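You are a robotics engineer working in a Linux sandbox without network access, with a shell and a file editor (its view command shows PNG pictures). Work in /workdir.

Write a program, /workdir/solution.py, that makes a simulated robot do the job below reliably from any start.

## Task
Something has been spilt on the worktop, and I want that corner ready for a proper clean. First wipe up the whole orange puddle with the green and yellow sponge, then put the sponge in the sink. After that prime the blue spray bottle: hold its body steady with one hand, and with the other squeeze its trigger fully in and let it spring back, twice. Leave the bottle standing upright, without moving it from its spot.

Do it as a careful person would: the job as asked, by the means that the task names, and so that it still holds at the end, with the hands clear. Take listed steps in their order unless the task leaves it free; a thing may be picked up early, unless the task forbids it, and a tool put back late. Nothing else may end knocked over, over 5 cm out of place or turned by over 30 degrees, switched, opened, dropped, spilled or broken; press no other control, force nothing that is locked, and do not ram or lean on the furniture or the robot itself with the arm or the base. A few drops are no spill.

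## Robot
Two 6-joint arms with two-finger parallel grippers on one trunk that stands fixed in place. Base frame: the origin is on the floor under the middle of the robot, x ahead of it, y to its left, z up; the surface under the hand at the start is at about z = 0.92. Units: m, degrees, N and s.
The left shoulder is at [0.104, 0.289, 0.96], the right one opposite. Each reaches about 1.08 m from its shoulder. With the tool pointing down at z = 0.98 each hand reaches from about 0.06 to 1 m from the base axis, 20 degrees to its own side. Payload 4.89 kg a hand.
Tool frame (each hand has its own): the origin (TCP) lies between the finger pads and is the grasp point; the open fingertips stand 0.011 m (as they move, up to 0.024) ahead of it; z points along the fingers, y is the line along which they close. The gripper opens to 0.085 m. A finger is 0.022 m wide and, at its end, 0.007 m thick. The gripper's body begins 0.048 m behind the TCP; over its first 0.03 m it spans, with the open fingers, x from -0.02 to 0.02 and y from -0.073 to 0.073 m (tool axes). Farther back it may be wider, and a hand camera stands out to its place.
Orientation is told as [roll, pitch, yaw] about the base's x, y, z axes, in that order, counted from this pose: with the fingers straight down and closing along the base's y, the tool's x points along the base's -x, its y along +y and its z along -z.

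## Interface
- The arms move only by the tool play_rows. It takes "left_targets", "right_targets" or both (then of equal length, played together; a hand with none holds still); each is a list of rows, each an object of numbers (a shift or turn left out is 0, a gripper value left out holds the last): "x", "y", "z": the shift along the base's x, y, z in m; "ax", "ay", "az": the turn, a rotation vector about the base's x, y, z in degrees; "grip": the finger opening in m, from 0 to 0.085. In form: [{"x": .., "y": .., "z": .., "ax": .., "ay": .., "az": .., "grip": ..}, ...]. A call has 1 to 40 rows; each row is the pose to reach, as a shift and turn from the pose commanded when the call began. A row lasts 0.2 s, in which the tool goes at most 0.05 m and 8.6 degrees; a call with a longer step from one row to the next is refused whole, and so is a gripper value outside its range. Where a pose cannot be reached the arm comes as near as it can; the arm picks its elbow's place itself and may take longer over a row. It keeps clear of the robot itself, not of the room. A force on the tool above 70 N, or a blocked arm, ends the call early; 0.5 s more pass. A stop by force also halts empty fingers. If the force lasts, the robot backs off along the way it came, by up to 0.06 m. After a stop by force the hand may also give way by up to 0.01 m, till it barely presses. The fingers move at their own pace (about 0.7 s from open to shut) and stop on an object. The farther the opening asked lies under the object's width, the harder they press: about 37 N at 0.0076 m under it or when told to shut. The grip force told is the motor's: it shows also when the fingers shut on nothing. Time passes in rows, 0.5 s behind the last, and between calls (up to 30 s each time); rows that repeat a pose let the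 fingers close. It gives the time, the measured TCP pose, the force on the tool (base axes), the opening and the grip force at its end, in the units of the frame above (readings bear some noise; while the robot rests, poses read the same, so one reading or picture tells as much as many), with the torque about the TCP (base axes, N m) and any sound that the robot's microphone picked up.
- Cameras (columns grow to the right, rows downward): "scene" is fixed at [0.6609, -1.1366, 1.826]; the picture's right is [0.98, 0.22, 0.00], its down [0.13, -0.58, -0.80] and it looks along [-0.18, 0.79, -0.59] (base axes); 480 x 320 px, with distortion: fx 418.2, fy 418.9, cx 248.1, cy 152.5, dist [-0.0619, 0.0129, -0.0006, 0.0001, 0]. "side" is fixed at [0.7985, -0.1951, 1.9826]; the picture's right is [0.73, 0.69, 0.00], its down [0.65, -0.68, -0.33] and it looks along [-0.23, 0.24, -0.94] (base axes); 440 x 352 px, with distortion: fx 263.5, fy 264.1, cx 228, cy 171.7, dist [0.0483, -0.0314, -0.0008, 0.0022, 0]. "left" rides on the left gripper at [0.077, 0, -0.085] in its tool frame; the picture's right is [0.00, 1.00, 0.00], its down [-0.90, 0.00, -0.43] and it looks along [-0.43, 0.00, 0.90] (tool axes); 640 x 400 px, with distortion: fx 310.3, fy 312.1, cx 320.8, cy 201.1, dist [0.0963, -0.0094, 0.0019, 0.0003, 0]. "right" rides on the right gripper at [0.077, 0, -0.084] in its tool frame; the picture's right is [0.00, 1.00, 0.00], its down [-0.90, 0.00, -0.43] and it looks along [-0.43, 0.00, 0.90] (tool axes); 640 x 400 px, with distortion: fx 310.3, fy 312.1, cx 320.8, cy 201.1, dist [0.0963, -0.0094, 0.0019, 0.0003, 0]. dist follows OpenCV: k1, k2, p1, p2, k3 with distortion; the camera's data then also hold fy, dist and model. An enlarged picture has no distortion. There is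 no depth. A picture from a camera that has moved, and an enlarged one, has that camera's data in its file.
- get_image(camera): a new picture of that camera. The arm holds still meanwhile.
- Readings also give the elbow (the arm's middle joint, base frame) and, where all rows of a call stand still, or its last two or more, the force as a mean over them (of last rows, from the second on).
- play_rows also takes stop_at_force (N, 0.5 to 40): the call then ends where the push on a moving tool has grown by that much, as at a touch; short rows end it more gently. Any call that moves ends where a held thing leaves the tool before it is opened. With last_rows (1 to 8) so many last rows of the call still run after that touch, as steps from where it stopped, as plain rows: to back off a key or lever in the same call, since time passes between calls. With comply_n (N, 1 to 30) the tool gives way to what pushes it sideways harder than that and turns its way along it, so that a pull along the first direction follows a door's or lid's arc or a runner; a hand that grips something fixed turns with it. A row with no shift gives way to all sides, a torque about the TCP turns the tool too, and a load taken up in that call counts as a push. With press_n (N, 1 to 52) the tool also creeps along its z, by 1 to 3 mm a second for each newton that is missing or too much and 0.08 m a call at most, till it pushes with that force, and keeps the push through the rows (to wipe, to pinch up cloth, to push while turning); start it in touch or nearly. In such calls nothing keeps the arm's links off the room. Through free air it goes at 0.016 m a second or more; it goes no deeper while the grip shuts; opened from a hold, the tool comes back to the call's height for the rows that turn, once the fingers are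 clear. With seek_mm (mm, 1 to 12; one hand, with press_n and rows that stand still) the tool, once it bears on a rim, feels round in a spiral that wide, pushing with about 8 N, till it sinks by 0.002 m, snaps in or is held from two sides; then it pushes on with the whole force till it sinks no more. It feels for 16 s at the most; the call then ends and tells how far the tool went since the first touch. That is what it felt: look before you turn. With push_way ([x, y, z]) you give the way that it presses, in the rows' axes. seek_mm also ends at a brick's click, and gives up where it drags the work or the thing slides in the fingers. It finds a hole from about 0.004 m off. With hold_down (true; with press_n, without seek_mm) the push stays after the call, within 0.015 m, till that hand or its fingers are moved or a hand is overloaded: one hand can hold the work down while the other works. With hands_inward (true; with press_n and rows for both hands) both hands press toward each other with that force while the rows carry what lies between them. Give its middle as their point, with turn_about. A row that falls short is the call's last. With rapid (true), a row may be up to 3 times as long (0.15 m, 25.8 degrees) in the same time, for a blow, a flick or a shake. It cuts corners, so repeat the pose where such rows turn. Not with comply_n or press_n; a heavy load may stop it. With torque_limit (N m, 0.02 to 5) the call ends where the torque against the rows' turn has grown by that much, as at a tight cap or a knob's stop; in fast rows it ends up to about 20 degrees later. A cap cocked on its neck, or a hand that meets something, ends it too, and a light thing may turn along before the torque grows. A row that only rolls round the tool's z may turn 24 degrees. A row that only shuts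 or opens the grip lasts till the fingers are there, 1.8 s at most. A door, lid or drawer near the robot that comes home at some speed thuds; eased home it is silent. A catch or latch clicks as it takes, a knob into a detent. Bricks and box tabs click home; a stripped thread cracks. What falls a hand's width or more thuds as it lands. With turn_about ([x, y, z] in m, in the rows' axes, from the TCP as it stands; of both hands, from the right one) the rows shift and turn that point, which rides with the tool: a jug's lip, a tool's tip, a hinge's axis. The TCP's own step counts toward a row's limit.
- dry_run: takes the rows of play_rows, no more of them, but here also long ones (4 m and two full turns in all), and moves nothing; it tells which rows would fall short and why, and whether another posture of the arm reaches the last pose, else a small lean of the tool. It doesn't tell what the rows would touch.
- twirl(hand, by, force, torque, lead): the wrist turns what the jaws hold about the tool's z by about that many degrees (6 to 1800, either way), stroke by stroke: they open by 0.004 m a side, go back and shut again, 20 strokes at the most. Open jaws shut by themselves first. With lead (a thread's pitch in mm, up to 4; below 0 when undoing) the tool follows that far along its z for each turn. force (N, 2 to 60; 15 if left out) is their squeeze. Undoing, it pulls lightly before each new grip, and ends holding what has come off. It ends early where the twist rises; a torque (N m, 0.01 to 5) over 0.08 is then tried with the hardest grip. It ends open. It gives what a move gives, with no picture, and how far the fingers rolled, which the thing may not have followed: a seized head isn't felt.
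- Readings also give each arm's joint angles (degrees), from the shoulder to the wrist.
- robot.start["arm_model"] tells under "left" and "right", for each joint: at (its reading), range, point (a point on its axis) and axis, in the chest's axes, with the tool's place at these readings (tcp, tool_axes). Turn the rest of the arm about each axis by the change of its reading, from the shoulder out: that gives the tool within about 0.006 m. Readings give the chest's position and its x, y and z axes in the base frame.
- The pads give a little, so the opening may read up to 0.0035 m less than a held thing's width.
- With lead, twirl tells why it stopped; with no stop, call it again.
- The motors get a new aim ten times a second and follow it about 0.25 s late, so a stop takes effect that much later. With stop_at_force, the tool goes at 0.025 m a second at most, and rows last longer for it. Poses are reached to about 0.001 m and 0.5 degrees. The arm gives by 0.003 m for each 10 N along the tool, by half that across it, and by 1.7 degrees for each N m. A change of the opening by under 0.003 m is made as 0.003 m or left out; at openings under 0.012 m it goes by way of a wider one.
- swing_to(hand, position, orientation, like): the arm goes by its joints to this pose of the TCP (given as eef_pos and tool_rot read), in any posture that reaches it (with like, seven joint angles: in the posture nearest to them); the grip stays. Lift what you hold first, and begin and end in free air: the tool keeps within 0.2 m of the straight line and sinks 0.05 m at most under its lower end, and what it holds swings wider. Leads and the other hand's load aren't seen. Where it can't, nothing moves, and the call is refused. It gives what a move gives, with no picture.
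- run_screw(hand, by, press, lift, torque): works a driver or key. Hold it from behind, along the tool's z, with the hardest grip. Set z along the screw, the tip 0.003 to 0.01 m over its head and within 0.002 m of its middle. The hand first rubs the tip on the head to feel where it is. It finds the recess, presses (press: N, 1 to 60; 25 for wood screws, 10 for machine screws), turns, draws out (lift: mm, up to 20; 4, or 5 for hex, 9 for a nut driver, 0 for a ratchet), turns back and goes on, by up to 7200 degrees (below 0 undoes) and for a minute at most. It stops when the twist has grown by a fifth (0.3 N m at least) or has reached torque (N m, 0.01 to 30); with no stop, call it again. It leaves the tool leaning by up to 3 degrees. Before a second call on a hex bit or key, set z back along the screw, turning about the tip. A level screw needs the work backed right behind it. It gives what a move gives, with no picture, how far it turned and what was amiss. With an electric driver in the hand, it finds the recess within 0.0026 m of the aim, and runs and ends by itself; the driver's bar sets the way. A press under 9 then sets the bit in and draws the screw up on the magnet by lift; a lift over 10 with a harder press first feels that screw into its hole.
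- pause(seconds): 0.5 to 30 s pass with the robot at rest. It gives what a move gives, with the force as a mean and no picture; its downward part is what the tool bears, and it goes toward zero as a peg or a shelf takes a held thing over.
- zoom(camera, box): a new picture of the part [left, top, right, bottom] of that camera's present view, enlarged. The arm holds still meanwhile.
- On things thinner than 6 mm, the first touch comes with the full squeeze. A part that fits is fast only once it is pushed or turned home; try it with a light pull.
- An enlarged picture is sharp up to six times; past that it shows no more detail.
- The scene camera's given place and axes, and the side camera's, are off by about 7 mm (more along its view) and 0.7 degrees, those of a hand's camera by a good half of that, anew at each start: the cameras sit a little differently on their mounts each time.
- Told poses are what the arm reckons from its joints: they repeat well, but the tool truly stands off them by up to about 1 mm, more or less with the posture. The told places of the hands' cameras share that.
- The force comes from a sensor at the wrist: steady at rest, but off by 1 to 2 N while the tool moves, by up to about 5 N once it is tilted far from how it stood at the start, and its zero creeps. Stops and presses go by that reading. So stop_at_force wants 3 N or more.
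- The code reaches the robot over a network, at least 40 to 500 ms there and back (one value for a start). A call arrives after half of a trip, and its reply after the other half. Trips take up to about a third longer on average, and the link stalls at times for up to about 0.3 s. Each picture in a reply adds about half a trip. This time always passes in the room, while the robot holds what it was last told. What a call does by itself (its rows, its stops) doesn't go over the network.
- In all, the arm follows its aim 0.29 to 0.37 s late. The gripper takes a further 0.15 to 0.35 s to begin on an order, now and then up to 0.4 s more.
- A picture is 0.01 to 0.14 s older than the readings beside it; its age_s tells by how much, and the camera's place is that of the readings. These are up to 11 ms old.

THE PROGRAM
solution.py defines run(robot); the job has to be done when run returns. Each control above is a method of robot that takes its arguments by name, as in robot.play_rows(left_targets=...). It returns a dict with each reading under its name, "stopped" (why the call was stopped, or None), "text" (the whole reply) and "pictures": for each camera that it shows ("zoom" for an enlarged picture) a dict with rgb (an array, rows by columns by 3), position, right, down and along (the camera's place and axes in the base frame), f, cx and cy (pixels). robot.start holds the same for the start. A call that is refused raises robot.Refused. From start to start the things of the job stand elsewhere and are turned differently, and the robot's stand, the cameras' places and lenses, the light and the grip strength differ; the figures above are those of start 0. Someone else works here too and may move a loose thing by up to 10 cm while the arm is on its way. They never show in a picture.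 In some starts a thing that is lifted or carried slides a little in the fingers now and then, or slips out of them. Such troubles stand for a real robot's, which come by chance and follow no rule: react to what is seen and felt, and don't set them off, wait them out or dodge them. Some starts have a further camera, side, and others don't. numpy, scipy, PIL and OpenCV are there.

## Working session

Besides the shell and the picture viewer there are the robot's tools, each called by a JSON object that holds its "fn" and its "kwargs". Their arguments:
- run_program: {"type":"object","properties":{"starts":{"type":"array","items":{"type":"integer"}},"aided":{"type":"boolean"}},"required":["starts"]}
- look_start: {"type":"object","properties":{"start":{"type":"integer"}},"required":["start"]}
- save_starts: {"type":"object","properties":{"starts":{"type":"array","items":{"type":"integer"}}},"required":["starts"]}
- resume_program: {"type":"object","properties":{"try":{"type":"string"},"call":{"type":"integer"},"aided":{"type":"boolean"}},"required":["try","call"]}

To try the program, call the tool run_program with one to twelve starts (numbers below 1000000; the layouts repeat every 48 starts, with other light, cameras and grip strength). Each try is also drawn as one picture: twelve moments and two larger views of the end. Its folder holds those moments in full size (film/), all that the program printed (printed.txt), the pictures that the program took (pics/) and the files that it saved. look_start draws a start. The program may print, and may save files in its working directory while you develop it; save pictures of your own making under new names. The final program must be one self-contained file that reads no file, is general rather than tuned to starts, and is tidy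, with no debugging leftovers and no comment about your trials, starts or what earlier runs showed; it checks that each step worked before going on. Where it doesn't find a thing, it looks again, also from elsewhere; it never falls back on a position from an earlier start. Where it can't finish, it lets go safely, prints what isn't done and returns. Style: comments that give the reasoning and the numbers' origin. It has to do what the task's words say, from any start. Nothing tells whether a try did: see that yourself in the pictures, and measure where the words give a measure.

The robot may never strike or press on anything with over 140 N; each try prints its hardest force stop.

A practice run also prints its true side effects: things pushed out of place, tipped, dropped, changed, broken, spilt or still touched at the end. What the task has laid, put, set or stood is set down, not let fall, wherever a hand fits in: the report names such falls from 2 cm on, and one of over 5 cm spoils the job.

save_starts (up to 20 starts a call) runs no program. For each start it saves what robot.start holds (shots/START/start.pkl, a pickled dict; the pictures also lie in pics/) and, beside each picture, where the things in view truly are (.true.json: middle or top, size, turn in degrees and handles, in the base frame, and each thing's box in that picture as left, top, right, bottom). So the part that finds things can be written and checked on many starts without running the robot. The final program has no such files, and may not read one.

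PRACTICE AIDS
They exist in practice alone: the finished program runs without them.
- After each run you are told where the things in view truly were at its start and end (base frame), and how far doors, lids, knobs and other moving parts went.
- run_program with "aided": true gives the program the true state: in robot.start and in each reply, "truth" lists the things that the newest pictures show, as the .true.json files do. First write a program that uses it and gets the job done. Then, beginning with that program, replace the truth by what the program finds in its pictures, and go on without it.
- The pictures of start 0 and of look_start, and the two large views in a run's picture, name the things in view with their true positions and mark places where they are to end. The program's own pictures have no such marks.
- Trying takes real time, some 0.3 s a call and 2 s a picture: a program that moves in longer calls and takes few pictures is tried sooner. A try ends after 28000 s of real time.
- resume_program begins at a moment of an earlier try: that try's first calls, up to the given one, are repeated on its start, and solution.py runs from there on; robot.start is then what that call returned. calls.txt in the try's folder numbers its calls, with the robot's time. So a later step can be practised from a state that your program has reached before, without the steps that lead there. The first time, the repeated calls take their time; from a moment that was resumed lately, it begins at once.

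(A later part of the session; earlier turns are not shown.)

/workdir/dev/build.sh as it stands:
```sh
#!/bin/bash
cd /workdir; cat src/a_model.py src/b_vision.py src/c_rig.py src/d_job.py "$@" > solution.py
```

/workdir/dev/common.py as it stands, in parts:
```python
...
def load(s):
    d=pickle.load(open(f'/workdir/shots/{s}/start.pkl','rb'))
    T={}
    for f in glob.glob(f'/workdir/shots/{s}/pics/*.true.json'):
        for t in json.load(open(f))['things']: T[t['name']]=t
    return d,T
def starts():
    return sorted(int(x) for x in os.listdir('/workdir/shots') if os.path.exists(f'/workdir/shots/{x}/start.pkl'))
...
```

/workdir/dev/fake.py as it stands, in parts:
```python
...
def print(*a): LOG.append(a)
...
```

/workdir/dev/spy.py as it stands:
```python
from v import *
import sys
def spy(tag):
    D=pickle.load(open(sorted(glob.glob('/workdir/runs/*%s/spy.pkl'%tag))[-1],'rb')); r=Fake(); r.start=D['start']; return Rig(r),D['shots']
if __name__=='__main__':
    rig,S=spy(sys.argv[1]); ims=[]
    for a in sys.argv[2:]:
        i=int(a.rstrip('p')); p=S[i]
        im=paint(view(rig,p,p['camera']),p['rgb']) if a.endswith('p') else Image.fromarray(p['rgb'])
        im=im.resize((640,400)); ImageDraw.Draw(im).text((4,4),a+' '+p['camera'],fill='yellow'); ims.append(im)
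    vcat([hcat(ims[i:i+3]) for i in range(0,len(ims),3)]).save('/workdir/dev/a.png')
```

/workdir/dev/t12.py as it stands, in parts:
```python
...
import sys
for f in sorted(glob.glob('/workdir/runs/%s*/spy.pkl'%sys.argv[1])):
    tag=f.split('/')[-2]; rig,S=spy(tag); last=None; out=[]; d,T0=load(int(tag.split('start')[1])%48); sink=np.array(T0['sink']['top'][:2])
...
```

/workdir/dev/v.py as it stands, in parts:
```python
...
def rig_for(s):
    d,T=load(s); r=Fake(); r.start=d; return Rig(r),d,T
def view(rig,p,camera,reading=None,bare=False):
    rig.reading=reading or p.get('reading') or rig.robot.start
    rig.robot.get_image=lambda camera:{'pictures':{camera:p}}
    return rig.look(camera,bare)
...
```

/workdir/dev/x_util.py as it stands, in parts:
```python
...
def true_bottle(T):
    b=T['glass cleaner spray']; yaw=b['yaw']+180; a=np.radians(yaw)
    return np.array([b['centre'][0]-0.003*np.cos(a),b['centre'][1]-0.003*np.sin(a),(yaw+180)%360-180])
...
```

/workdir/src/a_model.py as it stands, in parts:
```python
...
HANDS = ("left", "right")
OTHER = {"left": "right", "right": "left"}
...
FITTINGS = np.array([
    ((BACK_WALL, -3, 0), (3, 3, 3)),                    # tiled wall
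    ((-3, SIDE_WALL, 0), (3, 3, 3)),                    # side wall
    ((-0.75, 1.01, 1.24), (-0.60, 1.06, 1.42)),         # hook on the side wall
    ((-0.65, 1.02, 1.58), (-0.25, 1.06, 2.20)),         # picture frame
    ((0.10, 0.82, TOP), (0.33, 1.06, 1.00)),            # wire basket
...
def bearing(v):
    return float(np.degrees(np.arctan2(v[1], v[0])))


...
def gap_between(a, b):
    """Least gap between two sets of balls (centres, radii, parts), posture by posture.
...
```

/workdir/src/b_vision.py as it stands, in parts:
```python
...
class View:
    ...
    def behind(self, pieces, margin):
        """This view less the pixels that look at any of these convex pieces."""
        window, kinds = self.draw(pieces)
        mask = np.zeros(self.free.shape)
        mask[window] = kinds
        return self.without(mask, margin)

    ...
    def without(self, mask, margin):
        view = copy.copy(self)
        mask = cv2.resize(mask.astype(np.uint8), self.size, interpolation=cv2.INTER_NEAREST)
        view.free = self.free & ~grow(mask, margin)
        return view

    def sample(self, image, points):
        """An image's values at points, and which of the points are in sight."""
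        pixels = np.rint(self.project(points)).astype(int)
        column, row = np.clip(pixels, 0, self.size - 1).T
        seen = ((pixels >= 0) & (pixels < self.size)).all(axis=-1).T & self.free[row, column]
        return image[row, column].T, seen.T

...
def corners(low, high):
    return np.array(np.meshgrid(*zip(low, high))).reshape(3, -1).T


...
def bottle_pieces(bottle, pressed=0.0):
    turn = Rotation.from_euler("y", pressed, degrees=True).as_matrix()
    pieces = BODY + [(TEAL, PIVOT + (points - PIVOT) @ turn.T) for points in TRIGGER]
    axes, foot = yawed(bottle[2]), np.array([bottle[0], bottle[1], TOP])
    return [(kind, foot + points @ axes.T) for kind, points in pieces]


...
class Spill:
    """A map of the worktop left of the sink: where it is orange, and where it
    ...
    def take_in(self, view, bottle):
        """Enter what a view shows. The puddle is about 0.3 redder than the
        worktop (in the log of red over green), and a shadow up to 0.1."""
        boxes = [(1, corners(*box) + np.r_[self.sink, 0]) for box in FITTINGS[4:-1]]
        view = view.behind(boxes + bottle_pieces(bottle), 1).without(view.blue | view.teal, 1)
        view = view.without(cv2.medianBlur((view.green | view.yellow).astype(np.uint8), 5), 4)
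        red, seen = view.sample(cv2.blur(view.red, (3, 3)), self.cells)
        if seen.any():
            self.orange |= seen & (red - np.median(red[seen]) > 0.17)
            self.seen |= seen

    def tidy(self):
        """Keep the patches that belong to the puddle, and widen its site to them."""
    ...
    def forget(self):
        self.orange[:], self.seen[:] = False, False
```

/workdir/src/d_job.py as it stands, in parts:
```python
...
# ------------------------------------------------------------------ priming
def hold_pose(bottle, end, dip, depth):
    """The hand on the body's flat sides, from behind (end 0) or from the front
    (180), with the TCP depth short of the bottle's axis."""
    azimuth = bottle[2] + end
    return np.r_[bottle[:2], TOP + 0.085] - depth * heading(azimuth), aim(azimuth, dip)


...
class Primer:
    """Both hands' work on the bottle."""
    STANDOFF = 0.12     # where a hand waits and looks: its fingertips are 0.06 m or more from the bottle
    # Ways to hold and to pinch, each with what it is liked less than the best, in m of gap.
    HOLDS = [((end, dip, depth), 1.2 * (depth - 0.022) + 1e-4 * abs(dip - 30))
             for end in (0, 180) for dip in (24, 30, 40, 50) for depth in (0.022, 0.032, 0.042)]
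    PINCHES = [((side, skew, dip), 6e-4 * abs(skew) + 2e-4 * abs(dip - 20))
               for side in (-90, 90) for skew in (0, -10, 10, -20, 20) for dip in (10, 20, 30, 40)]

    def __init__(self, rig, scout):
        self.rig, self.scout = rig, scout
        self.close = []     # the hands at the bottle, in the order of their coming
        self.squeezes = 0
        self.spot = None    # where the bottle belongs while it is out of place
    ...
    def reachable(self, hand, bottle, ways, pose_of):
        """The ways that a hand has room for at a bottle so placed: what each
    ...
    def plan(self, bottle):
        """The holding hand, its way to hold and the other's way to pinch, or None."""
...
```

View /workdir/dev/a.png

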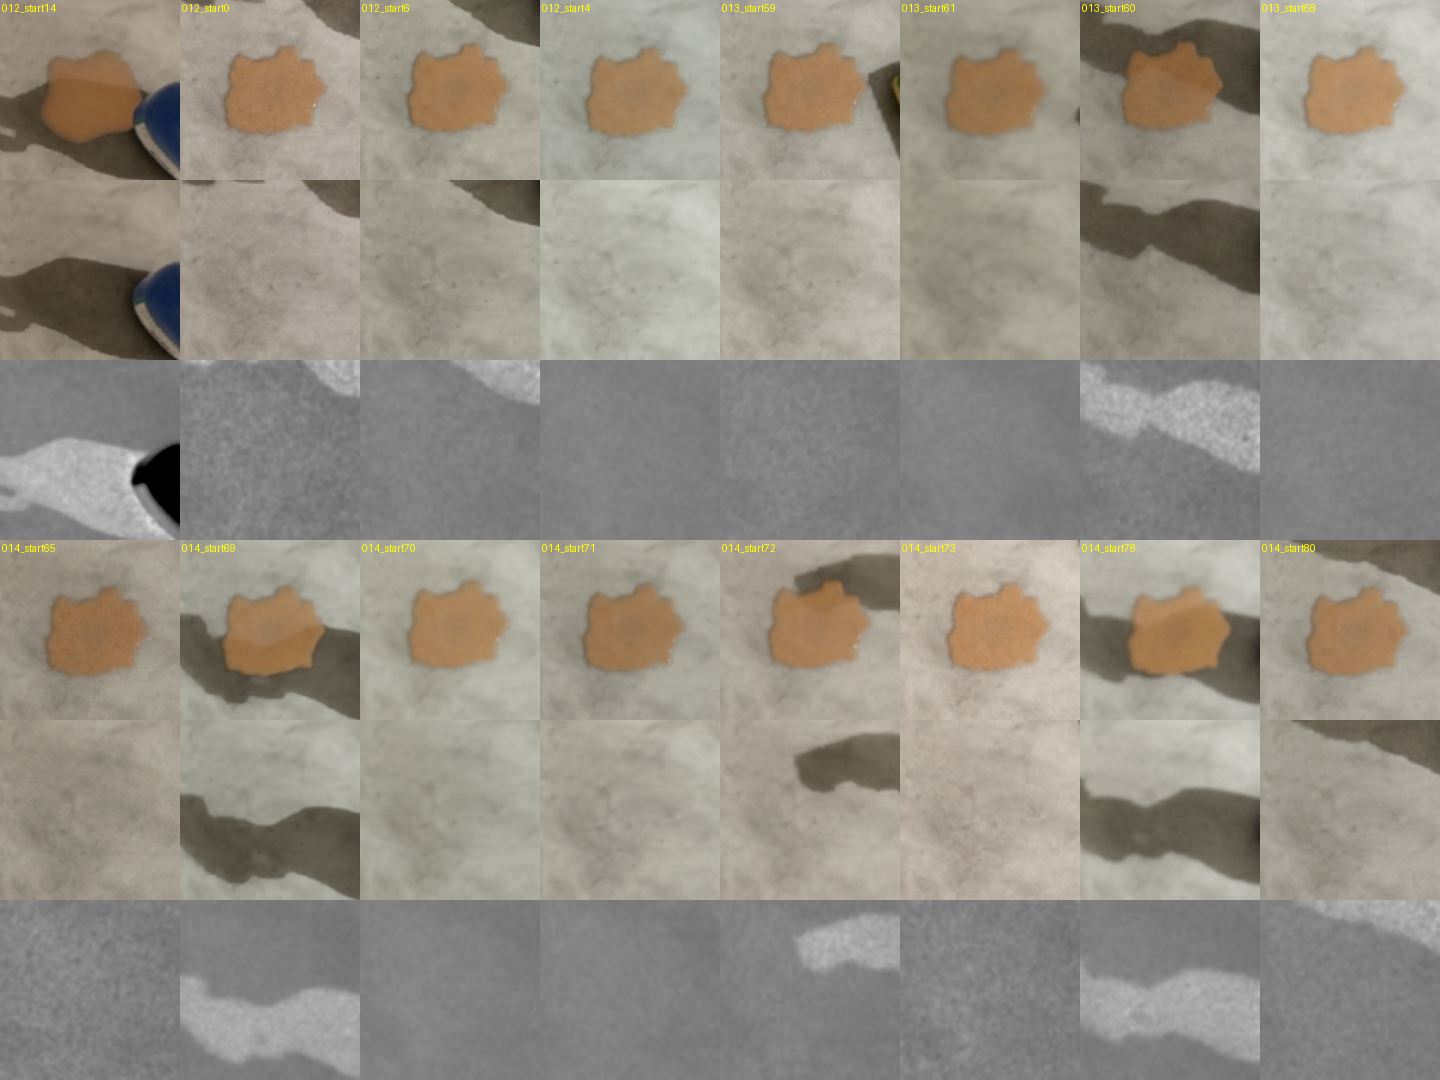

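```bash
cd /workdir/dev && cat > t16.py <<'EOF'
from spy import *
import sys
for f in sorted(glob.glob('/workdir/runs/01[234]*/spy.pkl')):
    tag=f.split('/')[-2]; rig,S=spy(tag); d,T0=load(int(tag.split('start')[1])%48); sink=np.array(T0['sink']['top'][:2]); c=sink+(-0.161,0.634); b=true_bottle(T0)
    M=Spill(sink); r=np.linalg.norm(M.cells[...,:2]-c,axis=-1); res={k:[1,-1] for k in (0,0.08,0.12)}
    for p in [p for p in S if p['camera']=='left'][:2]:
        v=view(rig,p,'left'); boxes = [(1, corners(*box) + np.r_[sink, 0]) for box in FITTINGS[4:-1]]
        v = v.behind(boxes + bottle_pieces(b), 1).without(v.blue | v.teal, 1); v = v.without(cv2.medianBlur((v.green | v.yellow).astype(np.uint8), 5), 4)
        red,seen=v.sample(cv2.blur(v.red,(3,3)),M.cells); li,_=v.sample(cv2.blur(v.light,(3,3)),M.cells)
        for k in res:
            x=red+k*li; x=x-np.median(x[seen]); i=seen&(r<0.035); o=seen&(r>0.065)
            if i.sum()>50: res[k][0]=min(res[k][0],np.percentile(x[i],1))
            res[k][1]=max(res[k][1],np.percentile(x[o],99.9))
    print(tag[-7:],*['%.2f/%.2f'%tuple(x) for x in res.values()],end=' | ')
EOF
OMP_NUM_THREADS=1 python3 t16.py
```

```text
_start0 0.22/0.12 0.19/0.04 0.17/0.02 | _start1 0.19/0.11 0.16/0.03 0.14/0.02 | start14 0.16/0.13 0.13/0.02 0.12/0.03 | _start3 0.17/0.09 0.14/0.02 0.13/0.03 | _start4 0.05/0.08 0.03/0.01 0.03/0.02 | _start5 0.20/0.11 0.17/0.03 0.16/0.02 | _start6 0.27/0.09 0.24/0.03 0.23/0.03 | _start7 0.25/0.12 0.22/0.03 0.20/0.02 | start57 0.24/0.10 0.22/0.03 0.21/0.02 | start58 0.27/0.10 0.25/0.03 0.23/0.02 | start59 0.19/0.09 0.17/0.02 0.15/0.03 | start60 0.27/0.10 0.25/0.03 0.24/0.02 | start61 0.21/0.09 0.19/0.02 0.17/0.02 | start63 0.20/0.11 0.17/0.03 0.16/0.02 | start64 0.17/0.11 0.14/0.04 0.12/0.03 | start65 0.19/0.13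 0.16/0.04 0.15/0.02 | start66 0.14/0.11 0.12/0.04 0.11/0.02 | start67 0.26/0.10 0.23/0.03 0.22/0.03 | start68 0.14/0.09 0.12/0.02 0.11/0.02 | start69 0.02/0.09 0.01/0.02 0.01/0.02 | start65 0.18/0.12 0.15/0.04 0.13/0.02 | start69 0.02/0.09 0.01/0.02 0.01/0.02 | start70 0.23/0.09 0.20/0.02 0.19/0.02 | start71 0.24/0.09 0.21/0.02 0.19/0.02 | start72 0.27/0.09 0.25/0.03 0.23/0.02 | start73 0.12/0.11 0.10/0.03 0.09/0.02 | start74 0.16/0.10 0.13/0.03 0.12/0.03 | start75 0.07/0.11 0.06/0.03 0.05/0.03 | start76 0.11/0.11 0.09/0.04 0.08/0.03 | start77 0.26/0.09 0.24/0.02 0.23/0.02 | start78 0.04/0.08 0.03/0.02 0.02/0.02 | start80 0.09/0.09 0.08/0.02 0.07/0.02 | 
```

```bash
cd /workdir && python3 - <<'EOF'
def sub(f,a,b,n=1):
    s=open(f).read(); assert s.count(a)>=1,(f,a); open(f,'w').write(s.replace(a,b,n))
B='src/b_vision.py'
sub(B,'''        """Enter what a view shows. The puddle is about 0.3 redder than the
        worktop (in the log of red over green), and a shadow up to 0.1."""''','''        """Enter what a view shows. The puddle is 0.15 to 0.3 redder than the worktop
        (in the log of red over green). A shadow is redder too, by a tenth of what
        it is darker; with that taken off, the clean worktop stays under 0.04."""''')
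sub(B,'''cv2.blur(view.red, (3, 3))''','''cv2.blur(view.red + 0.1 * view.light, (3, 3))''')
sub(B,'''np.median(red[seen]) > 0.17)''','''np.median(red[seen]) > 0.10)''')
EOF
cd dev; cat > t17.py <<'EOF'
from spy import *
import sys,re
for f in sorted(glob.glob('/workdir/runs/%s*/spy.pkl'%sys.argv[1])):
    tag=f.split('/')[-2]; rig,S=spy(tag); d,T0=load(int(tag.split('start')[1])%48); sink=np.array(T0['sink']['top'][:2]); c=sink+(-0.161,0.634); b=true_bottle(T0)
    L=open(f.replace('spy.pkl','log.txt')).read(); ins=[int(i) for i in re.findall(r'pic (\d+) left look<inspect',L)]
    M=Spill(sink)
    for p in [p for p in S if p['camera']=='left'][:2]: M.take_in(view(rig,p,'left'),b)
    raw=M.orange.sum(); M.tidy(); out=[4*raw,4*M.orange.sum()]
    for i in ins:
        M.forget(); M.take_in(view(rig,S[i],'left'),b); M.tidy(); out.append(4*M.orange.sum())
    print(tag[-7:],*out,end=' | ')
EOF
OMP_NUM_THREADS=1 python3 t17.py '01[234]'
```

```text
_start0 6776 6776 0 0 | _start1 6764 6764 0 0 | start14 6996 6996 84 536 0 100 108 0 0 | _start3 6764 6764 0 0 | _start4 6732 6732 0 0 | _start5 6804 6804 0 0 | _start6 6788 6788 0 0 | _start7 6772 6772 0 0 | start57 7080 7080 0 0 | start58 6800 6800 0 0 | start59 6780 6780 0 0 | start60 7120 7120 0 0 | start61 7024 7024 0 0 | start63 6716 6716 0 0 | start64 6796 6796 0 0 | start65 6768 6768 | start66 6896 6896 0 0 | start67 6796 6796 0 0 | start68 6748 6748 0 0 | start69 6952 6952 | start65 6744 6744 0 0 | start69 6960 6960 0 0 | start70 6904 6904 0 0 | start71 6864 6864 0 0 | start72 6920 6920 0 0 | start73 6864 6864 0 0 | start74 6784 6784 0 0 | start75 6860 6860 0 0 | start76 6712 6712 0 0 | start77 6936 6936 0 0 | start78 6940 6940 0 0 0 | start80 6796 6796 0 0 | 
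```

```bash
cd /workdir/dev && cat > t18.py <<'EOF'
from v import *
exec(open('/workdir/src/d_job.py').read())
for n in (2,31,34,36,8,45):
    rig,d,T=rig_for(n); rig.sink=np.array(T['sink']['top'][:2]); b=rig.bottle=true_bottle(T); P=Primer(rig,None)
    print(n,'sink',rig.sink,'bottle',b.round(3),'dist R %.3f bearing %.0f'%(np.linalg.norm(b[:2]-rig.arms['right'].base[:2]),bearing(b[:2]-rig.arms['right'].base[:2])),'L %.3f %.0f'%(np.linalg.norm(b[:2]-rig.arms['left'].base[:2]),bearing(b[:2]-rig.arms['left'].base[:2])))
    for h in HANDS:
        for nm,w,f in (('hold',P.HOLDS,hold_pose),('pinch',P.PINCHES,pinch_pose)):
            r=P.reachable(h,b,w,f); print('  ',h,nm,len(r),[(round(x[0]*1000),x[1]) for x in r[:6]])
EOF
OMP_NUM_THREADS=1 python3 t18.py
```

```text
2 sink [ 0.664 -0.153] bottle [  0.691   0.534 176.   ] dist R 1.144 bearing 57 L 0.641 10
   left hold 11 [(32, (180, 30, 0.022)), (29, (180, 24, 0.022)), (28, (180, 30, 0.032)), (28, (180, 40, 0.022)), (24, (180, 40, 0.032)), (17, (180, 24, 0.032))]
   left pinch 5 [(29, (-90, 0, 40)), (18, (-90, -10, 40)), (11, (-90, 10, 40)), (5, (-90, -20, 40)), (5, (90, 20, 40))]
   right hold 0 []
   right pinch 0 []
31 sink [ 0.664 -0.203] bottle [   0.738    0.463 -161.   ] dist R 1.113 bearing 52 L 0.679 4
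   left hold 11 [(32, (180, 30, 0.022)), (28, (180, 24, 0.022)), (28, (180, 30, 0.032)), (28, (180, 40, 0.022)), (24, (180, 40, 0.032)), (16, (180, 24, 0.032))]
   left pinch 9 [(29, (-90, 0, 40)), (26, (90, 0, 40)), (25, (90, 10, 30)), (19, (90, 20, 20)), (18, (90, 10, 40)), (18, (-90, -10, 40))]
   right hold 0 []
   right pinch 0 []
34 sink [ 0.564 -0.202] bottle [   0.542    0.497 -163.   ] dist R 1.036 bearing 62 L 0.488 9
   left hold 2 [(5, (180, 50, 0.032)), (0, (180, 50, 0.042))]
   left pinch 8 [(29, (-90, 0, 40)), (21, (90, 0, 40)), (18, (-90, 10, 30)), (18, (-90, -10, 40)), (11, (90, 10, 40)), (11, (-90, 10, 40))]
   right hold 0 []
   right pinch 5 [(31, (-90, -10, 20)), (25, (-90, -10, 30)), (20, (-90, -20, 10)), (19, (-90, -20, 20)), (14, (-90, -20, 30))]
36 sink [ 0.614 -0.203] bottle [  0.419   0.279 -11.   ] dist R 0.785 bearing 63 L 0.386 -22
   left hold 0 []
   left pinch 22 [(40, (-90, 0, 20)), (35, (-90, 0, 30)), (31, (-90, -10, 20)), (29, (90, 0, 40)), (29, (-90, 0, 40)), (25, (-90, -10, 30))]
   right hold 6 [(29, (0, 40, 0.022)), (25, (0, 50, 0.022)), (22, (0, 50, 0.032)), (17, (0, 40, 0.032)), (13, (0, 50, 0.042)), (3, (0, 40, 0.042))]
   right pinch 18 [(40, (90, 0, 20)), (38, (90, 0, 10)), (35, (90, 0, 30)), (32, (90, 10, 10)), (31, (90, 10, 20)), (29, (90, 0, 40))]
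8 sink [ 0.664 -0.153] bottle [   0.648    0.525 -110.   ] dist R 1.113 bearing 58 L 0.597 10
   left hold 6 [(28, (180, 40, 0.022)), (24, (180, 40, 0.032)), (20, (0, 50, 0.022)), (15, (180, 40, 0.042)), (5, (180, 50, 0.032)), (1, (180, 50, 0.042))]
   left pinch 15 [(40, (90, 0, 20)), (35, (90, 0, 30)), (32, (90, 10, 10)), (31, (90, 10, 20)), (29, (90, 0, 40)), (25, (90, 10, 30))]
   right hold 2 [(16, (180, 30, 0.042)), (5, (180, 24, 0.042))]
   right pinch 0 []
45 sink [ 0.564 -0.203] bottle [   0.53     0.486 -179.   ] dist R 1.021 bearing 63 L 0.475 8
   left hold 3 [(25, (0, 50, 0.022)), (22, (0, 50, 0.032)), (4, (0, 50, 0.042))]
   left pinch 6 [(29, (-90, 0, 40)), (18, (-90, -10, 40)), (17, (90, 10, 40)), (11, (-90, 10, 40)), (5, (90, 20, 40)), (5, (-90, -20, 40))]
   right hold 0 []
   right pinch 14 [(40, (-90, 0, 20)), (38, (-90, 0, 10)), (35, (-90, 0, 30)), (32, (-90, -10, 10)), (31, (-90, -10, 20)), (29, (-90, 0, 40))]
```

```bash
cd /workdir/dev && cat > t19.py <<'EOF'
from v import *
exec(open('/workdir/src/d_job.py').read())
def pg(a,b,i,j):
    G=np.linalg.norm(a[0][i][:,None]-b[0][j],axis=-1)-a[1][:,None]-b[1]-0.03*(np.minimum(a[2][:,None],b[2])<=1); k,l=np.unravel_index(G.argmin(),G.shape); return '%d(%d,%d)'%(G.min()*1000,a[2][k],b[2][l])
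for n in (34,36):
    rig,d,T=rig_for(n); rig.sink=np.array(T['sink']['top'][:2]); b=rig.bottle=true_bottle(T); P=Primer(rig,None)
    HOLDS=[((end,dip,depth),0) for end in (0,180) for dip in (24,30,35,40,45,50,55,60) for depth in (0.022,0.032,0.042)]
    for h in HANDS:
        H=P.reachable(h,b,HOLDS,hold_pose); Q=P.reachable(OTHER[h],b,P.PINCHES,pinch_pose); o=[]
        for s,w,A in H:
            for t,x,B in Q:
                o.append((min(gap_between((A[0][[0,0,0]],)+A[1:],B)),round(s*1000),w,round(t*1000),x,[pg(A,B,i,j) for i,j in ((2,2),(1,2),(0,2),(0,1),(0,0))]))
        o.sort(key=lambda e:-e[0])
        for e in o[:5]: print(n,h,*e[1:])
EOF
OMP_NUM_THREADS=1 python3 t19.py
```

```text
34 left 20 (180, 45, 0.022) 20 (-90, -20, 10) ['29(4,4)', '37(3,4)', '50(3,4)', '-3(3,4)', '-10(3,4)']
34 left 26 (180, 50, 0.042) 31 (-90, -10, 20) ['58(4,4)', '60(3,4)', '72(3,4)', '4(3,4)', '-10(3,4)']
34 left 20 (180, 45, 0.022) 19 (-90, -20, 20) ['37(3,4)', '49(3,4)', '52(3,4)', '-1(3,4)', '-10(3,4)']
34 left 26 (180, 50, 0.042) 14 (-90, -20, 30) ['46(3,4)', '49(3,4)', '53(3,4)', '-3(3,4)', '-12(3,4)']
34 left 26 (180, 50, 0.042) 19 (-90, -20, 20) ['39(4,4)', '46(3,4)', '53(3,4)', '-3(3,4)', '-12(3,4)']
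36 left 24 (0, 60, 0.032) 20 (90, 20, 10) ['109(4,4)', '94(3,4)', '98(3,4)', '23(3,4)', '-10(3,4)']
36 left 24 (0, 60, 0.032) 26 (90, -10, 10) ['50(4,4)', '46(3,4)', '61(3,4)', '0(3,4)', '-11(3,4)']
36 left 24 (0, 60, 0.032) 24 (90, -10, 20) ['51(4,4)', '53(3,4)', '68(3,4)', '1(3,4)', '-11(3,4)']
36 left 24 (0, 60, 0.032) 32 (90, 10, 10) ['92(4,4)', '81(3,4)', '86(3,4)', '18(3,4)', '-11(3,4)']
36 left 24 (0, 60, 0.032) 38 (90, 0, 10) ['73(4,4)', '66(3,4)', '75(3,4)', '12(3,4)', '-12(3,4)']
36 right 28 (0, 40, 0.042) 18 (90, 10, 40) ['-53(2,0)', '9(2,0)', '31(1,4)', '22(2,3)', '25(2,3)']
36 right 30 (0, 40, 0.032) 5 (90, 20, 40) ['-74(2,0)', '-9(2,0)', '23(2,0)', '24(2,3)', '19(3,4)']
36 right 34 (0, 45, 0.042) 5 (90, 20, 40) ['-70(2,0)', '-7(2,0)', '23(2,0)', '17(2,3)', '20(3,4)']
36 right 30 (0, 40, 0.032) 18 (90, 10, 40) ['-44(2,0)', '17(2,0)', '26(1,4)', '17(2,3)', '19(3,4)']
36 right 28 (0, 40, 0.042) 29 (90, 0, 40) ['-23(2,0)', '24(1,4)', '17(1,4)', '16(1,3)', '22(2,3)']
```

```bash
cd /workdir && python3 - <<'EOF'
def sub(f,a,b,n=1):
    s=open(f).read(); assert s.count(a)>=1,(f,a); open(f,'w').write(s.replace(a,b,n))
D='src/d_job.py'
sub(D,'def hold_pose(bottle, end, dip, depth):','def hold_pose(bottle, end, dip, depth, height):')
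sub(D,'TOP + 0.085] - depth','TOP + height] - depth')
sub(D,'''    HOLDS = [((end, dip, depth), 1.2 * (depth - 0.022) + 1e-4 * abs(dip - 30))
             for end in (0, 180) for dip in (24, 30, 40, 50) for depth in (0.022, 0.032, 0.042)]''','''    HOLDS = [((end, dip, depth, height), 1.2 * (depth - 0.022) + 1e-4 * abs(dip - 30) + 0.15 * (0.085 - height))
             for end in (0, 180) for dip in (24, 30, 40, 50, 60) for depth in (0.022, 0.032, 0.042)
             for height in (0.085, 0.065, 0.045)]''')
EOF
cd dev && cat > t20.py <<'EOF'
from v import *
exec(open('/workdir/src/d_job.py').read())
for n in starts():
    rig,d,T=rig_for(n); rig.sink=np.array(T['sink']['top'][:2]); b=rig.bottle=true_bottle(T); P=Primer(rig,None); t=time.time()
    print(n,str(P.plan(b)).replace(' ',''),'%.1f'%(time.time()-t),end=' | ')
EOF
OMP_NUM_THREADS=1 python3 t20.py
```

```text
0 ('left',(180,40,0.022,0.045),(-90,0,10)) 0.2 | 1 ('right',(0,50,0.032,0.045),(-90,0,10)) 0.1 | 2 None 0.1 | 3 ('left',(0,24,0.022,0.085),(-90,0,30)) 0.2 | 4 ('right',(0,24,0.022,0.085),(-90,0,20)) 0.2 | 5 ('left',(180,40,0.022,0.045),(-90,0,10)) 0.1 | 6 ('right',(0,24,0.022,0.085),(-90,0,20)) 0.2 | 7 ('right',(0,24,0.022,0.085),(90,0,20)) 0.3 | 8 ('right',(180,24,0.042,0.085),(90,0,20)) 0.1 | 9 ('left',(0,24,0.022,0.085),(-90,0,20)) 0.2 | 10 ('right',(0,24,0.022,0.085),(-90,0,20)) 0.2 | 11 ('right',(180,24,0.022,0.085),(90,0,20)) 0.2 | 12 ('right',(0,24,0.022,0.085),(90,0,40)) 0.2 | 13 ('right',(0,24,0.022,0.085),(-90,0,20)) 0.3 | 14 ('right',(180,24,0.022,0.085),(-90,-10,40)) 0.2 | 15 ('left',(180,40,0.022,0.045),(-90,-10,10)) 0.1 | 16 ('left',(0,24,0.022,0.085),(90,0,40)) 0.2 | 17 ('right',(0,24,0.022,0.085),(-90,0,20)) 0.3 | 18 ('left',(180,24,0.022,0.085),(-90,0,10)) 0.1 | 19 ('right',(180,40,0.022,0.045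),(90,0,10)) 0.2 | 20 ('left',(180,24,0.022,0.085),(-90,0,10)) 0.1 | 21 ('left',(0,24,0.022,0.085),(-90,0,20)) 0.2 | 22 ('right',(180,24,0.022,0.085),(90,0,20)) 0.2 | 23 ('right',(0,24,0.022,0.085),(-90,0,20)) 0.2 | 24 ('left',(0,24,0.022,0.085),(90,0,20)) 0.2 | 25 ('left',(0,30,0.022,0.085),(90,0,20)) 0.2 | 26 ('right',(180,24,0.022,0.085),(90,0,20)) 0.2 | 27 ('right',(0,24,0.022,0.085),(-90,0,20)) 0.2 | 28 ('right',(0,24,0.022,0.085),(-90,0,20)) 0.2 | 29 ('left',(0,24,0.022,0.085),(90,0,20)) 0.2 | 30 ('left',(0,40,0.022,0.045),(-90,0,20)) 0.2 | 31 None 0.1 | 32 ('left',(0,24,0.022,0.085),(-90,-20,20)) 0.2 | 33 ('left',(0,30,0.022,0.085),(90,0,30)) 0.1 | 34 ('left',(180,40,0.022,0.045),(-90,-10,20)) 0.1 | 35 ('left',(0,24,0.022,0.085),(90,0,20)) 0.2 | 36 None 0.1 | 37 ('right',(180,24,0.022,0.085),(90,0,20)) 0.2 | 38 ('left',(180,24,0.022,0.085),(-90,0,10)) 0.1 | 40 ('left',(180,24,0.022,0.085),(-90,0,10)) 0.1 | 41 ('right',(0,24,0.022,0.085),(-90,0,20)) 0.2 | 42 ('right',(180,24,0.022,0.085),(90,0,20)) 0.2 | 43 ('right',(180,24,0.022,0.085),(90,0,20)) 0.1 | 44 ('right',(180,24,0.022,0.085),(90,0,20)) 0.2 | 45 ('left',(0,50,0.042,0.045),(-90,0,10)) 0.1 | 46 ('left',(180,24,0.022,0.085),(-90,0,10)) 0.1 | 47 ('right',(180,24,0.022,0.085),(90,10,20)) 0.2 | 
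```

```bash
cd /workdir && ls && wc -l src/* dev/* 2>/dev/null | tail -50 && cat dev/build.sh && cat src/a_model.py
```

```text
dev
pics
runs
shots
solution.py
src
start0
    4273 dev/a.png
    6029 dev/b.png
       2 dev/build.sh
      62 dev/common.py
      24 dev/f0a.txt
      23 dev/f0b.txt
      82 dev/fake.py
      47 dev/fake0.txt
    7784 dev/left_0.png
    7670 dev/left_1.png
      12 dev/o.txt
    7744 dev/right_0.png
    7789 dev/right_1.png
    5143 dev/room.png
   10058 dev/scene_0.png
   10103 dev/scene_1.png
   10683 dev/scene_2.png
    9258 dev/scene_3.png
       8 dev/sheet.py
      11 dev/spy.py
      35 dev/t1.py
      26 dev/t10.py
      17 dev/t11.py
      14 dev/t12.py
       7 dev/t13.py
      10 dev/t14.py
      12 dev/t15.py
      14 dev/t16.py
      11 dev/t17.py
       8 dev/t18.py
      14 dev/t19.py
      53 dev/t2.py
       5 dev/t20.py
      34 dev/t3.py
      17 dev/t4.py
      29 dev/t5.py
      14 dev/t6.py
      40 dev/t7.py
      30 dev/t8.py
      19 dev/t9.py
      24 dev/v.py
      26 dev/x1.py
      24 dev/x2.py
      31 dev/x3.py
      11 dev/x4.py
      36 dev/x5.py
      34 dev/x6.py
      47 dev/x_log.py
      17 dev/x_util.py
   88888 total
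#!/bin/bash
cd /workdir; cat src/a_model.py src/b_vision.py src/c_rig.py src/d_job.py "$@" > solution.py
"""Wipe up the puddle, put the sponge in the sink and prime the spray bottle.

The hand cameras find the sink, the bottle, the sponge and the puddle by fitting
models to their pictures. Each grip and each way of an arm is chosen anew with a
model of the arms and the room. Whatever comes other than planned raises Surprise:
the hands then draw back, look again and take the work up where it stands.
"""
import copy

import cv2
import numpy as np
from scipy.spatial.transform import Rotation

# ------------------------------------------------------------------ measures
TOP = 0.92                      # height of the worktop, from the task
UP = np.array([0.0, 0.0, 1.0])
HANDS = ("left", "right")
OTHER = {"left": "right", "right": "left"}
OPEN = 0.085                    # widest opening of the fingers

# The sponge, the bottle and the sink were measured in rectified pictures.
SPONGE = np.array([0.090, 0.060, 0.032])    # length, width, thickness
BASIN = np.array([0.183, 0.234])            # half of the opening along x and y
RIM = np.array([0.2125, 0.265])             # half of the rim round it
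BASIN_FLOOR = TOP - 0.184
# The bottle's own frame: origin under the neck, x along the nozzle, z up.
# Body and neck: height, half width (along x), half thickness (along y).
PROFILE = np.array([
    (0.000, 0.048, 0.025), (0.006, 0.052, 0.028), (0.098, 0.052, 0.028),
    (0.110, 0.049, 0.027), (0.120, 0.045, 0.025), (0.140, 0.034, 0.020),
    (0.160, 0.023, 0.017), (0.172, 0.016, 0.015), (0.182, 0.0125, 0.0125),
    (0.206, 0.0125, 0.0125), (0.207, 0.0155, 0.0155), (0.225, 0.0155, 0.0155)])
HEAD_BOX = ((-0.039, -0.013, 0.225), (0.058, 0.013, 0.270))
TRIGGER_BOX = ((0.033, -0.008, 0.200), (0.047, 0.008, 0.245))

# What the arms keep away from, counted from the middle of the sink (which is
# found anew each time): low corner and high corner of a box.
FRONT_EDGE, BACK_WALL, SIDE_WALL = -0.30, 0.33, 1.055
FITTINGS = np.array([
    ((BACK_WALL, -3, 0), (3, 3, 3)),                    # tiled wall
    ((-3, SIDE_WALL, 0), (3, 3, 3)),                    # side wall
    ((-0.75, 1.01, 1.24), (-0.60, 1.06, 1.42)),         # hook on the side wall
    ((-0.65, 1.02, 1.58), (-0.25, 1.06, 2.20)),         # picture frame
    ((0.10, 0.82, TOP), (0.33, 1.06, 1.00)),            # wire basket
    ((0.20, 0.84, TOP), (0.33, 0.91, 1.145)),           # cans in the basket
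    ((0.13, 0.22, TOP), (0.33, 0.41, 1.055)),           # china duck
    ((0.23, 0.34, TOP), (0.33, 0.43, 1.10)),            # hand soap
    ((0.20, 0.12, TOP), (0.33, 0.24, 0.95)),            # soap saucer
    ((0.13, -0.11, TOP), (0.33, 0.09, 1.235)),          # tap
    ((0.10, -0.56, TOP), (0.33, -0.27, 1.12)),          # toothbrush caddy
    ((-0.155, -0.015, 0), (-0.085, 0.055, 0.765))])     # plug lying in the sink
# The robot's own mast, head and shelf, in the base frame.
TRUNK = np.array([
    ((-0.11, -0.03, 0.0), (-0.04, 0.03, 1.50)),
    ((-0.13, -0.09, 1.46), (0.05, 0.09, 1.62)),
    ((-0.11, -0.57, 0.0), (0.22, 0.57, 0.80))])
# Till the bottle is found, all the air up to the top of the tap counts as taken.
UNSEEN = np.array([((0.30, -3, 0), (3, 3, 1.235))])


class Trouble(Exception):
    """The job cannot go on."""


class Surprise(Trouble):
    """Something came other than planned; a fresh look may help."""


# ------------------------------------------------------------------ geometry
def unit(v):
    return v / np.linalg.norm(v, axis=-1, keepdims=True)


def heading(degrees):
    a = np.radians(degrees)
    return np.array([np.cos(a), np.sin(a), 0.0])


def bearing(v):
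    return float(np.degrees(np.arctan2(v[1], v[0])))


def wrap(degrees, period=360.0):
    return (degrees + period / 2) % period - period / 2


def yawed(degrees):
    return np.column_stack([heading(degrees), heading(degrees + 90), UP])


def aim(azimuth, dip):
    """Tool axes for fingers that point along the azimuth, dip degrees under
    the level, and close level; the camera hangs on the near, lower side."""
    z = np.cos(np.radians(dip)) * heading(azimuth) - np.sin(np.radians(dip)) * UP
    y = heading(azimuth + 90)
    return np.column_stack([np.cross(y, z), y, z])


def box_distance(points, low, high):
    out = np.maximum(np.asarray(low) - points, points - np.asarray(high))
    return np.linalg.norm(np.maximum(out, 0), axis=-1) + np.minimum(out.max(axis=-1), 0)


def bottle_distance(points, bottle):
    """Distance of points from the bottle, whose pose is (x, y, yaw)."""
    p = (points - [bottle[0], bottle[1], TOP]) @ yawed(bottle[2])
    wide, thick = (np.interp(p[..., 2], PROFILE[:, 0], PROFILE[:, i]) for i in (1, 2))
    side = np.hypot(np.maximum(abs(p[..., 0]) - wide + thick, 0), p[..., 1]) - thick
    # Over the sloping shoulder a level gap counts only by the slope's cosine.
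    side = np.where(p[..., 2] > 0.10, 0.88 * side, side)
    body = np.where(p[..., 2] > 0.225, np.hypot(np.maximum(side, 0), p[..., 2] - 0.225), side)
    return np.minimum(body, np.minimum(box_distance(p, *HEAD_BOX), box_distance(p, *TRIGGER_BOX)))


def worktop_distance(points, sink):
    """Distance of points from the worktop with the basin let into it."""
    over = points[..., 2] - TOP
    inside = (BASIN - abs(points[..., :2] - sink)).min(axis=-1)
    free = np.maximum(np.maximum(inside, sink[0] + FRONT_EDGE - points[..., 0]), 0)
    rim = np.where(free > 0, np.hypot(free, np.maximum(over, 0)), over)
    return np.where(inside > 0, np.minimum(rim, points[..., 2] - BASIN_FLOOR), rim)


# ---------------------------------------------------------------- arm model
UPPER_ARM, FOREARM, WRIST, HAND, FINGER = range(5)      # a load counts with the fingers


def hand_balls(opening):
    """The gripper as balls (x, y, z, radius, part) in the tool frame, from the
    task's figures and from pictures taken with the other hand."""
    ahead = 0.013 * (1 - (opening / OPEN) ** 2)     # the tips advance as they shut
    body = [(0.080, 0, -0.095, 0.021), (0.052, 0, -0.112, 0.012),       # camera
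            (-0.038, 0, -0.100, 0.026)]                                 # box opposite
    body += [(0, 0, z, 0.040) for z in (-0.120, -0.145, -0.170, -0.195)]
    fingers = []
    for s in (-1, 1):
        body += [(0, s * 0.018, -0.068, 0.022), (0, s * 0.056, -0.080, 0.018),
                 (0, s * (0.040 + opening / 5), -0.058 + ahead, 0.019)]
        fingers += [(0, s * (opening / 2 + 0.016), -0.038 + ahead, 0.016),
                    (0, s * (opening / 2 + 0.003), -0.017 + ahead, 0.011),
                    (0, s * (opening / 2 + 0.003), ahead, 0.011)]
    return np.array([ball + (HAND,) for ball in body] + [ball + (FINGER,) for ball in fingers])


class Arm:
    """Closed-form kinematics of one arm. Joint vectors hold the six joints
    that move, in degrees, as the readings count them."""
    MOVING = [0, 1, 3, 4, 5, 6]
    # Link lengths and side offsets, as read from robot.start["arm_model"].
    UPPER, FORE, LINK, TOOL = 0.425, 0.392, 0.100, 0.242
    OUT_UPPER, OUT_FORE, OUT_WRIST = 0.138, 0.007, 0.134

    def __init__(self, hand, start):
        model = start["arm_model"][hand]
        self.side = 1.0 if hand == "right" else -1.0
        self.base = np.array(start["chest position"]) + model["point"][0]
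        self.range = np.array(model["range"])[self.MOVING]
        self.range[4, 1] = 147      # folded further, the wrist meets the hand's camera

    def frames(self, q):
        """Joint places and axes for an array of joint vectors."""
        a = np.radians(np.atleast_2d(q))[:, :, None]
        turn = self.side * a[:, 0]
        ahead = np.hstack([np.cos(turn), np.sin(turn), 0 * turn])
        inward = self.side * np.cross(UP, ahead)
        upper = np.sin(a[:, 1]) * ahead + np.cos(a[:, 1]) * UP
        fore = np.sin(a[:, 1] + a[:, 2]) * ahead + np.cos(a[:, 1] + a[:, 2]) * UP
        pitch = a[:, 1] + a[:, 2] - a[:, 3]
        link = np.cos(pitch) * ahead - np.sin(pitch) * UP
        z = np.cos(a[:, 4]) * inward - np.sin(a[:, 4]) * (np.sin(pitch) * ahead + np.cos(pitch) * UP)
        x = -np.cos(a[:, 5]) * link - self.side * np.sin(a[:, 5]) * np.cross(z, link)
        elbow = self.base + self.UPPER * upper + self.OUT_FORE * inward
        wrist1 = elbow + self.FORE * fore
        wrist2 = wrist1 + (self.OUT_WRIST - self.OUT_FORE) * inward
        wrist3 = wrist2 + self.LINK * link
        return dict(inward=inward, upper=upper, fore=fore, link=link, elbow=elbow, wrist1=wrist1,
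                    wrist2=wrist2, wrist3=wrist3, tcp=wrist3 + self.TOOL * z,
                    axes=np.stack([x, np.cross(z, x), z], axis=-1))

    def forward(self, q):
        f = self.frames(q)
        return f["tcp"], f["axes"]

    def inverse(self, tcp, axes):
        """Joints for a pose with the elbow up and the wrist as at the start,
        or None where it is out of reach, at a joint's end or near a singular
        posture (where a small step of the tool would swing the arm)."""
        z = axes[:, 2]
        centre = tcp - self.TOOL * z - self.base
        reach = np.hypot(centre[0], centre[1])
        if reach < self.OUT_WRIST + 0.04:
            return None
        turn = bearing(centre) - np.degrees(np.arcsin(self.side * self.OUT_WRIST / reach))
        ahead = heading(turn)
        inward = self.side * heading(turn + 90)
        bend = np.arccos(np.clip(z @ inward, -1, 1))
        if abs(np.sin(bend)) < 0.25:
            return None
        pitch = np.arctan2(-z @ ahead, -z[2])
        link = np.cos(pitch) * ahead - np.sin(pitch) * UP
        wrist = centre - self.LINK * link
        out, high = wrist @ ahead, wrist[2]
        cosine = (out ** 2 + high ** 2 - self.UPPER ** 2 - self.FORE ** 2) / (2 * self.UPPER * self.FORE)
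        if abs(cosine) > 0.985:
            return None
        elbow = np.arccos(cosine)
        lift = np.arctan2(out, high) - np.arctan2(self.FORE * np.sin(elbow), self.UPPER + self.FORE * cosine)
        roll = self.side * np.arctan2(-axes[:, 0] @ np.cross(z, link), -axes[:, 0] @ link)
        q = np.degrees([0, lift, elbow, lift + elbow - pitch, bend, roll])
        q[0] = self.side * wrap(turn)
        q[3] = wrap(q[3] - 100) + 100
        return q if np.all((q > self.range[:, 0] + 4) & (q < self.range[:, 1] - 4)) else None

    def balls(self, q, hand):
        """The arm as balls for an array of joint vectors: centres, radii and
        parts. The radii are the links' as seen in pictures, rounded up."""
        f = self.frames(q)
        n, z = f["inward"], f["axes"][:, :, 2]
        tubes = [(self.base + 0 * n, n, -0.01, 0.15, 0.064, UPPER_ARM),
                 (self.base + self.OUT_UPPER * n, f["upper"], 0.06, 0.40, 0.053, UPPER_ARM),
                 (f["elbow"], n, 0.01, 0.15, 0.062, FOREARM),
                 (f["elbow"], f["fore"], 0.06, 0.36, 0.043, FOREARM),
                 (f["wrist1"], n, -0.025, 0.09, 0.044, WRIST),
                 (f["wrist2"], f["link"], -0.022, 0.06, 0.043, WRIST),
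                 (f["wrist3"], z, -0.025, 0.015, 0.043, WRIST)]
        centres, radii, parts = [], [], []
        for origin, way, first, last, radius, part in tubes:
            steps = np.linspace(first, last, int((last - first) / 0.04) + 2)
            centres.append(origin[:, None] + steps[:, None] * way[:, None])
            radii += [radius] * len(steps)
            parts += [part] * len(steps)
        centres.append(f["tcp"][:, None] + hand[:, :3] @ f["axes"].transpose(0, 2, 1))
        return np.hstack(centres), np.r_[radii, hand[:, 3]], np.r_[parts, hand[:, 4]]


def gap_between(a, b):
    """Least gap between two sets of balls (centres, radii, parts), posture by posture.
    The robot holds an arm back up to 0.04 m short of an upper arm or a forearm,
    against 0.01 m elsewhere: the gap at these long links counts that much less."""
    (ca, ra, pa), (cb, rb, pb) = a, b
    square = (ca ** 2).sum(-1)[..., None] + (cb ** 2).sum(-1)[..., None, :] - 2 * ca @ np.swapaxes(cb, -1, -2)
    kept = ra[:, None] + rb + 0.03 * (np.minimum(pa[:, None], pb) <= FOREARM)
    return (np.sqrt(np.maximum(square, 0)) - kept).min(axis=(-1, -2))
```

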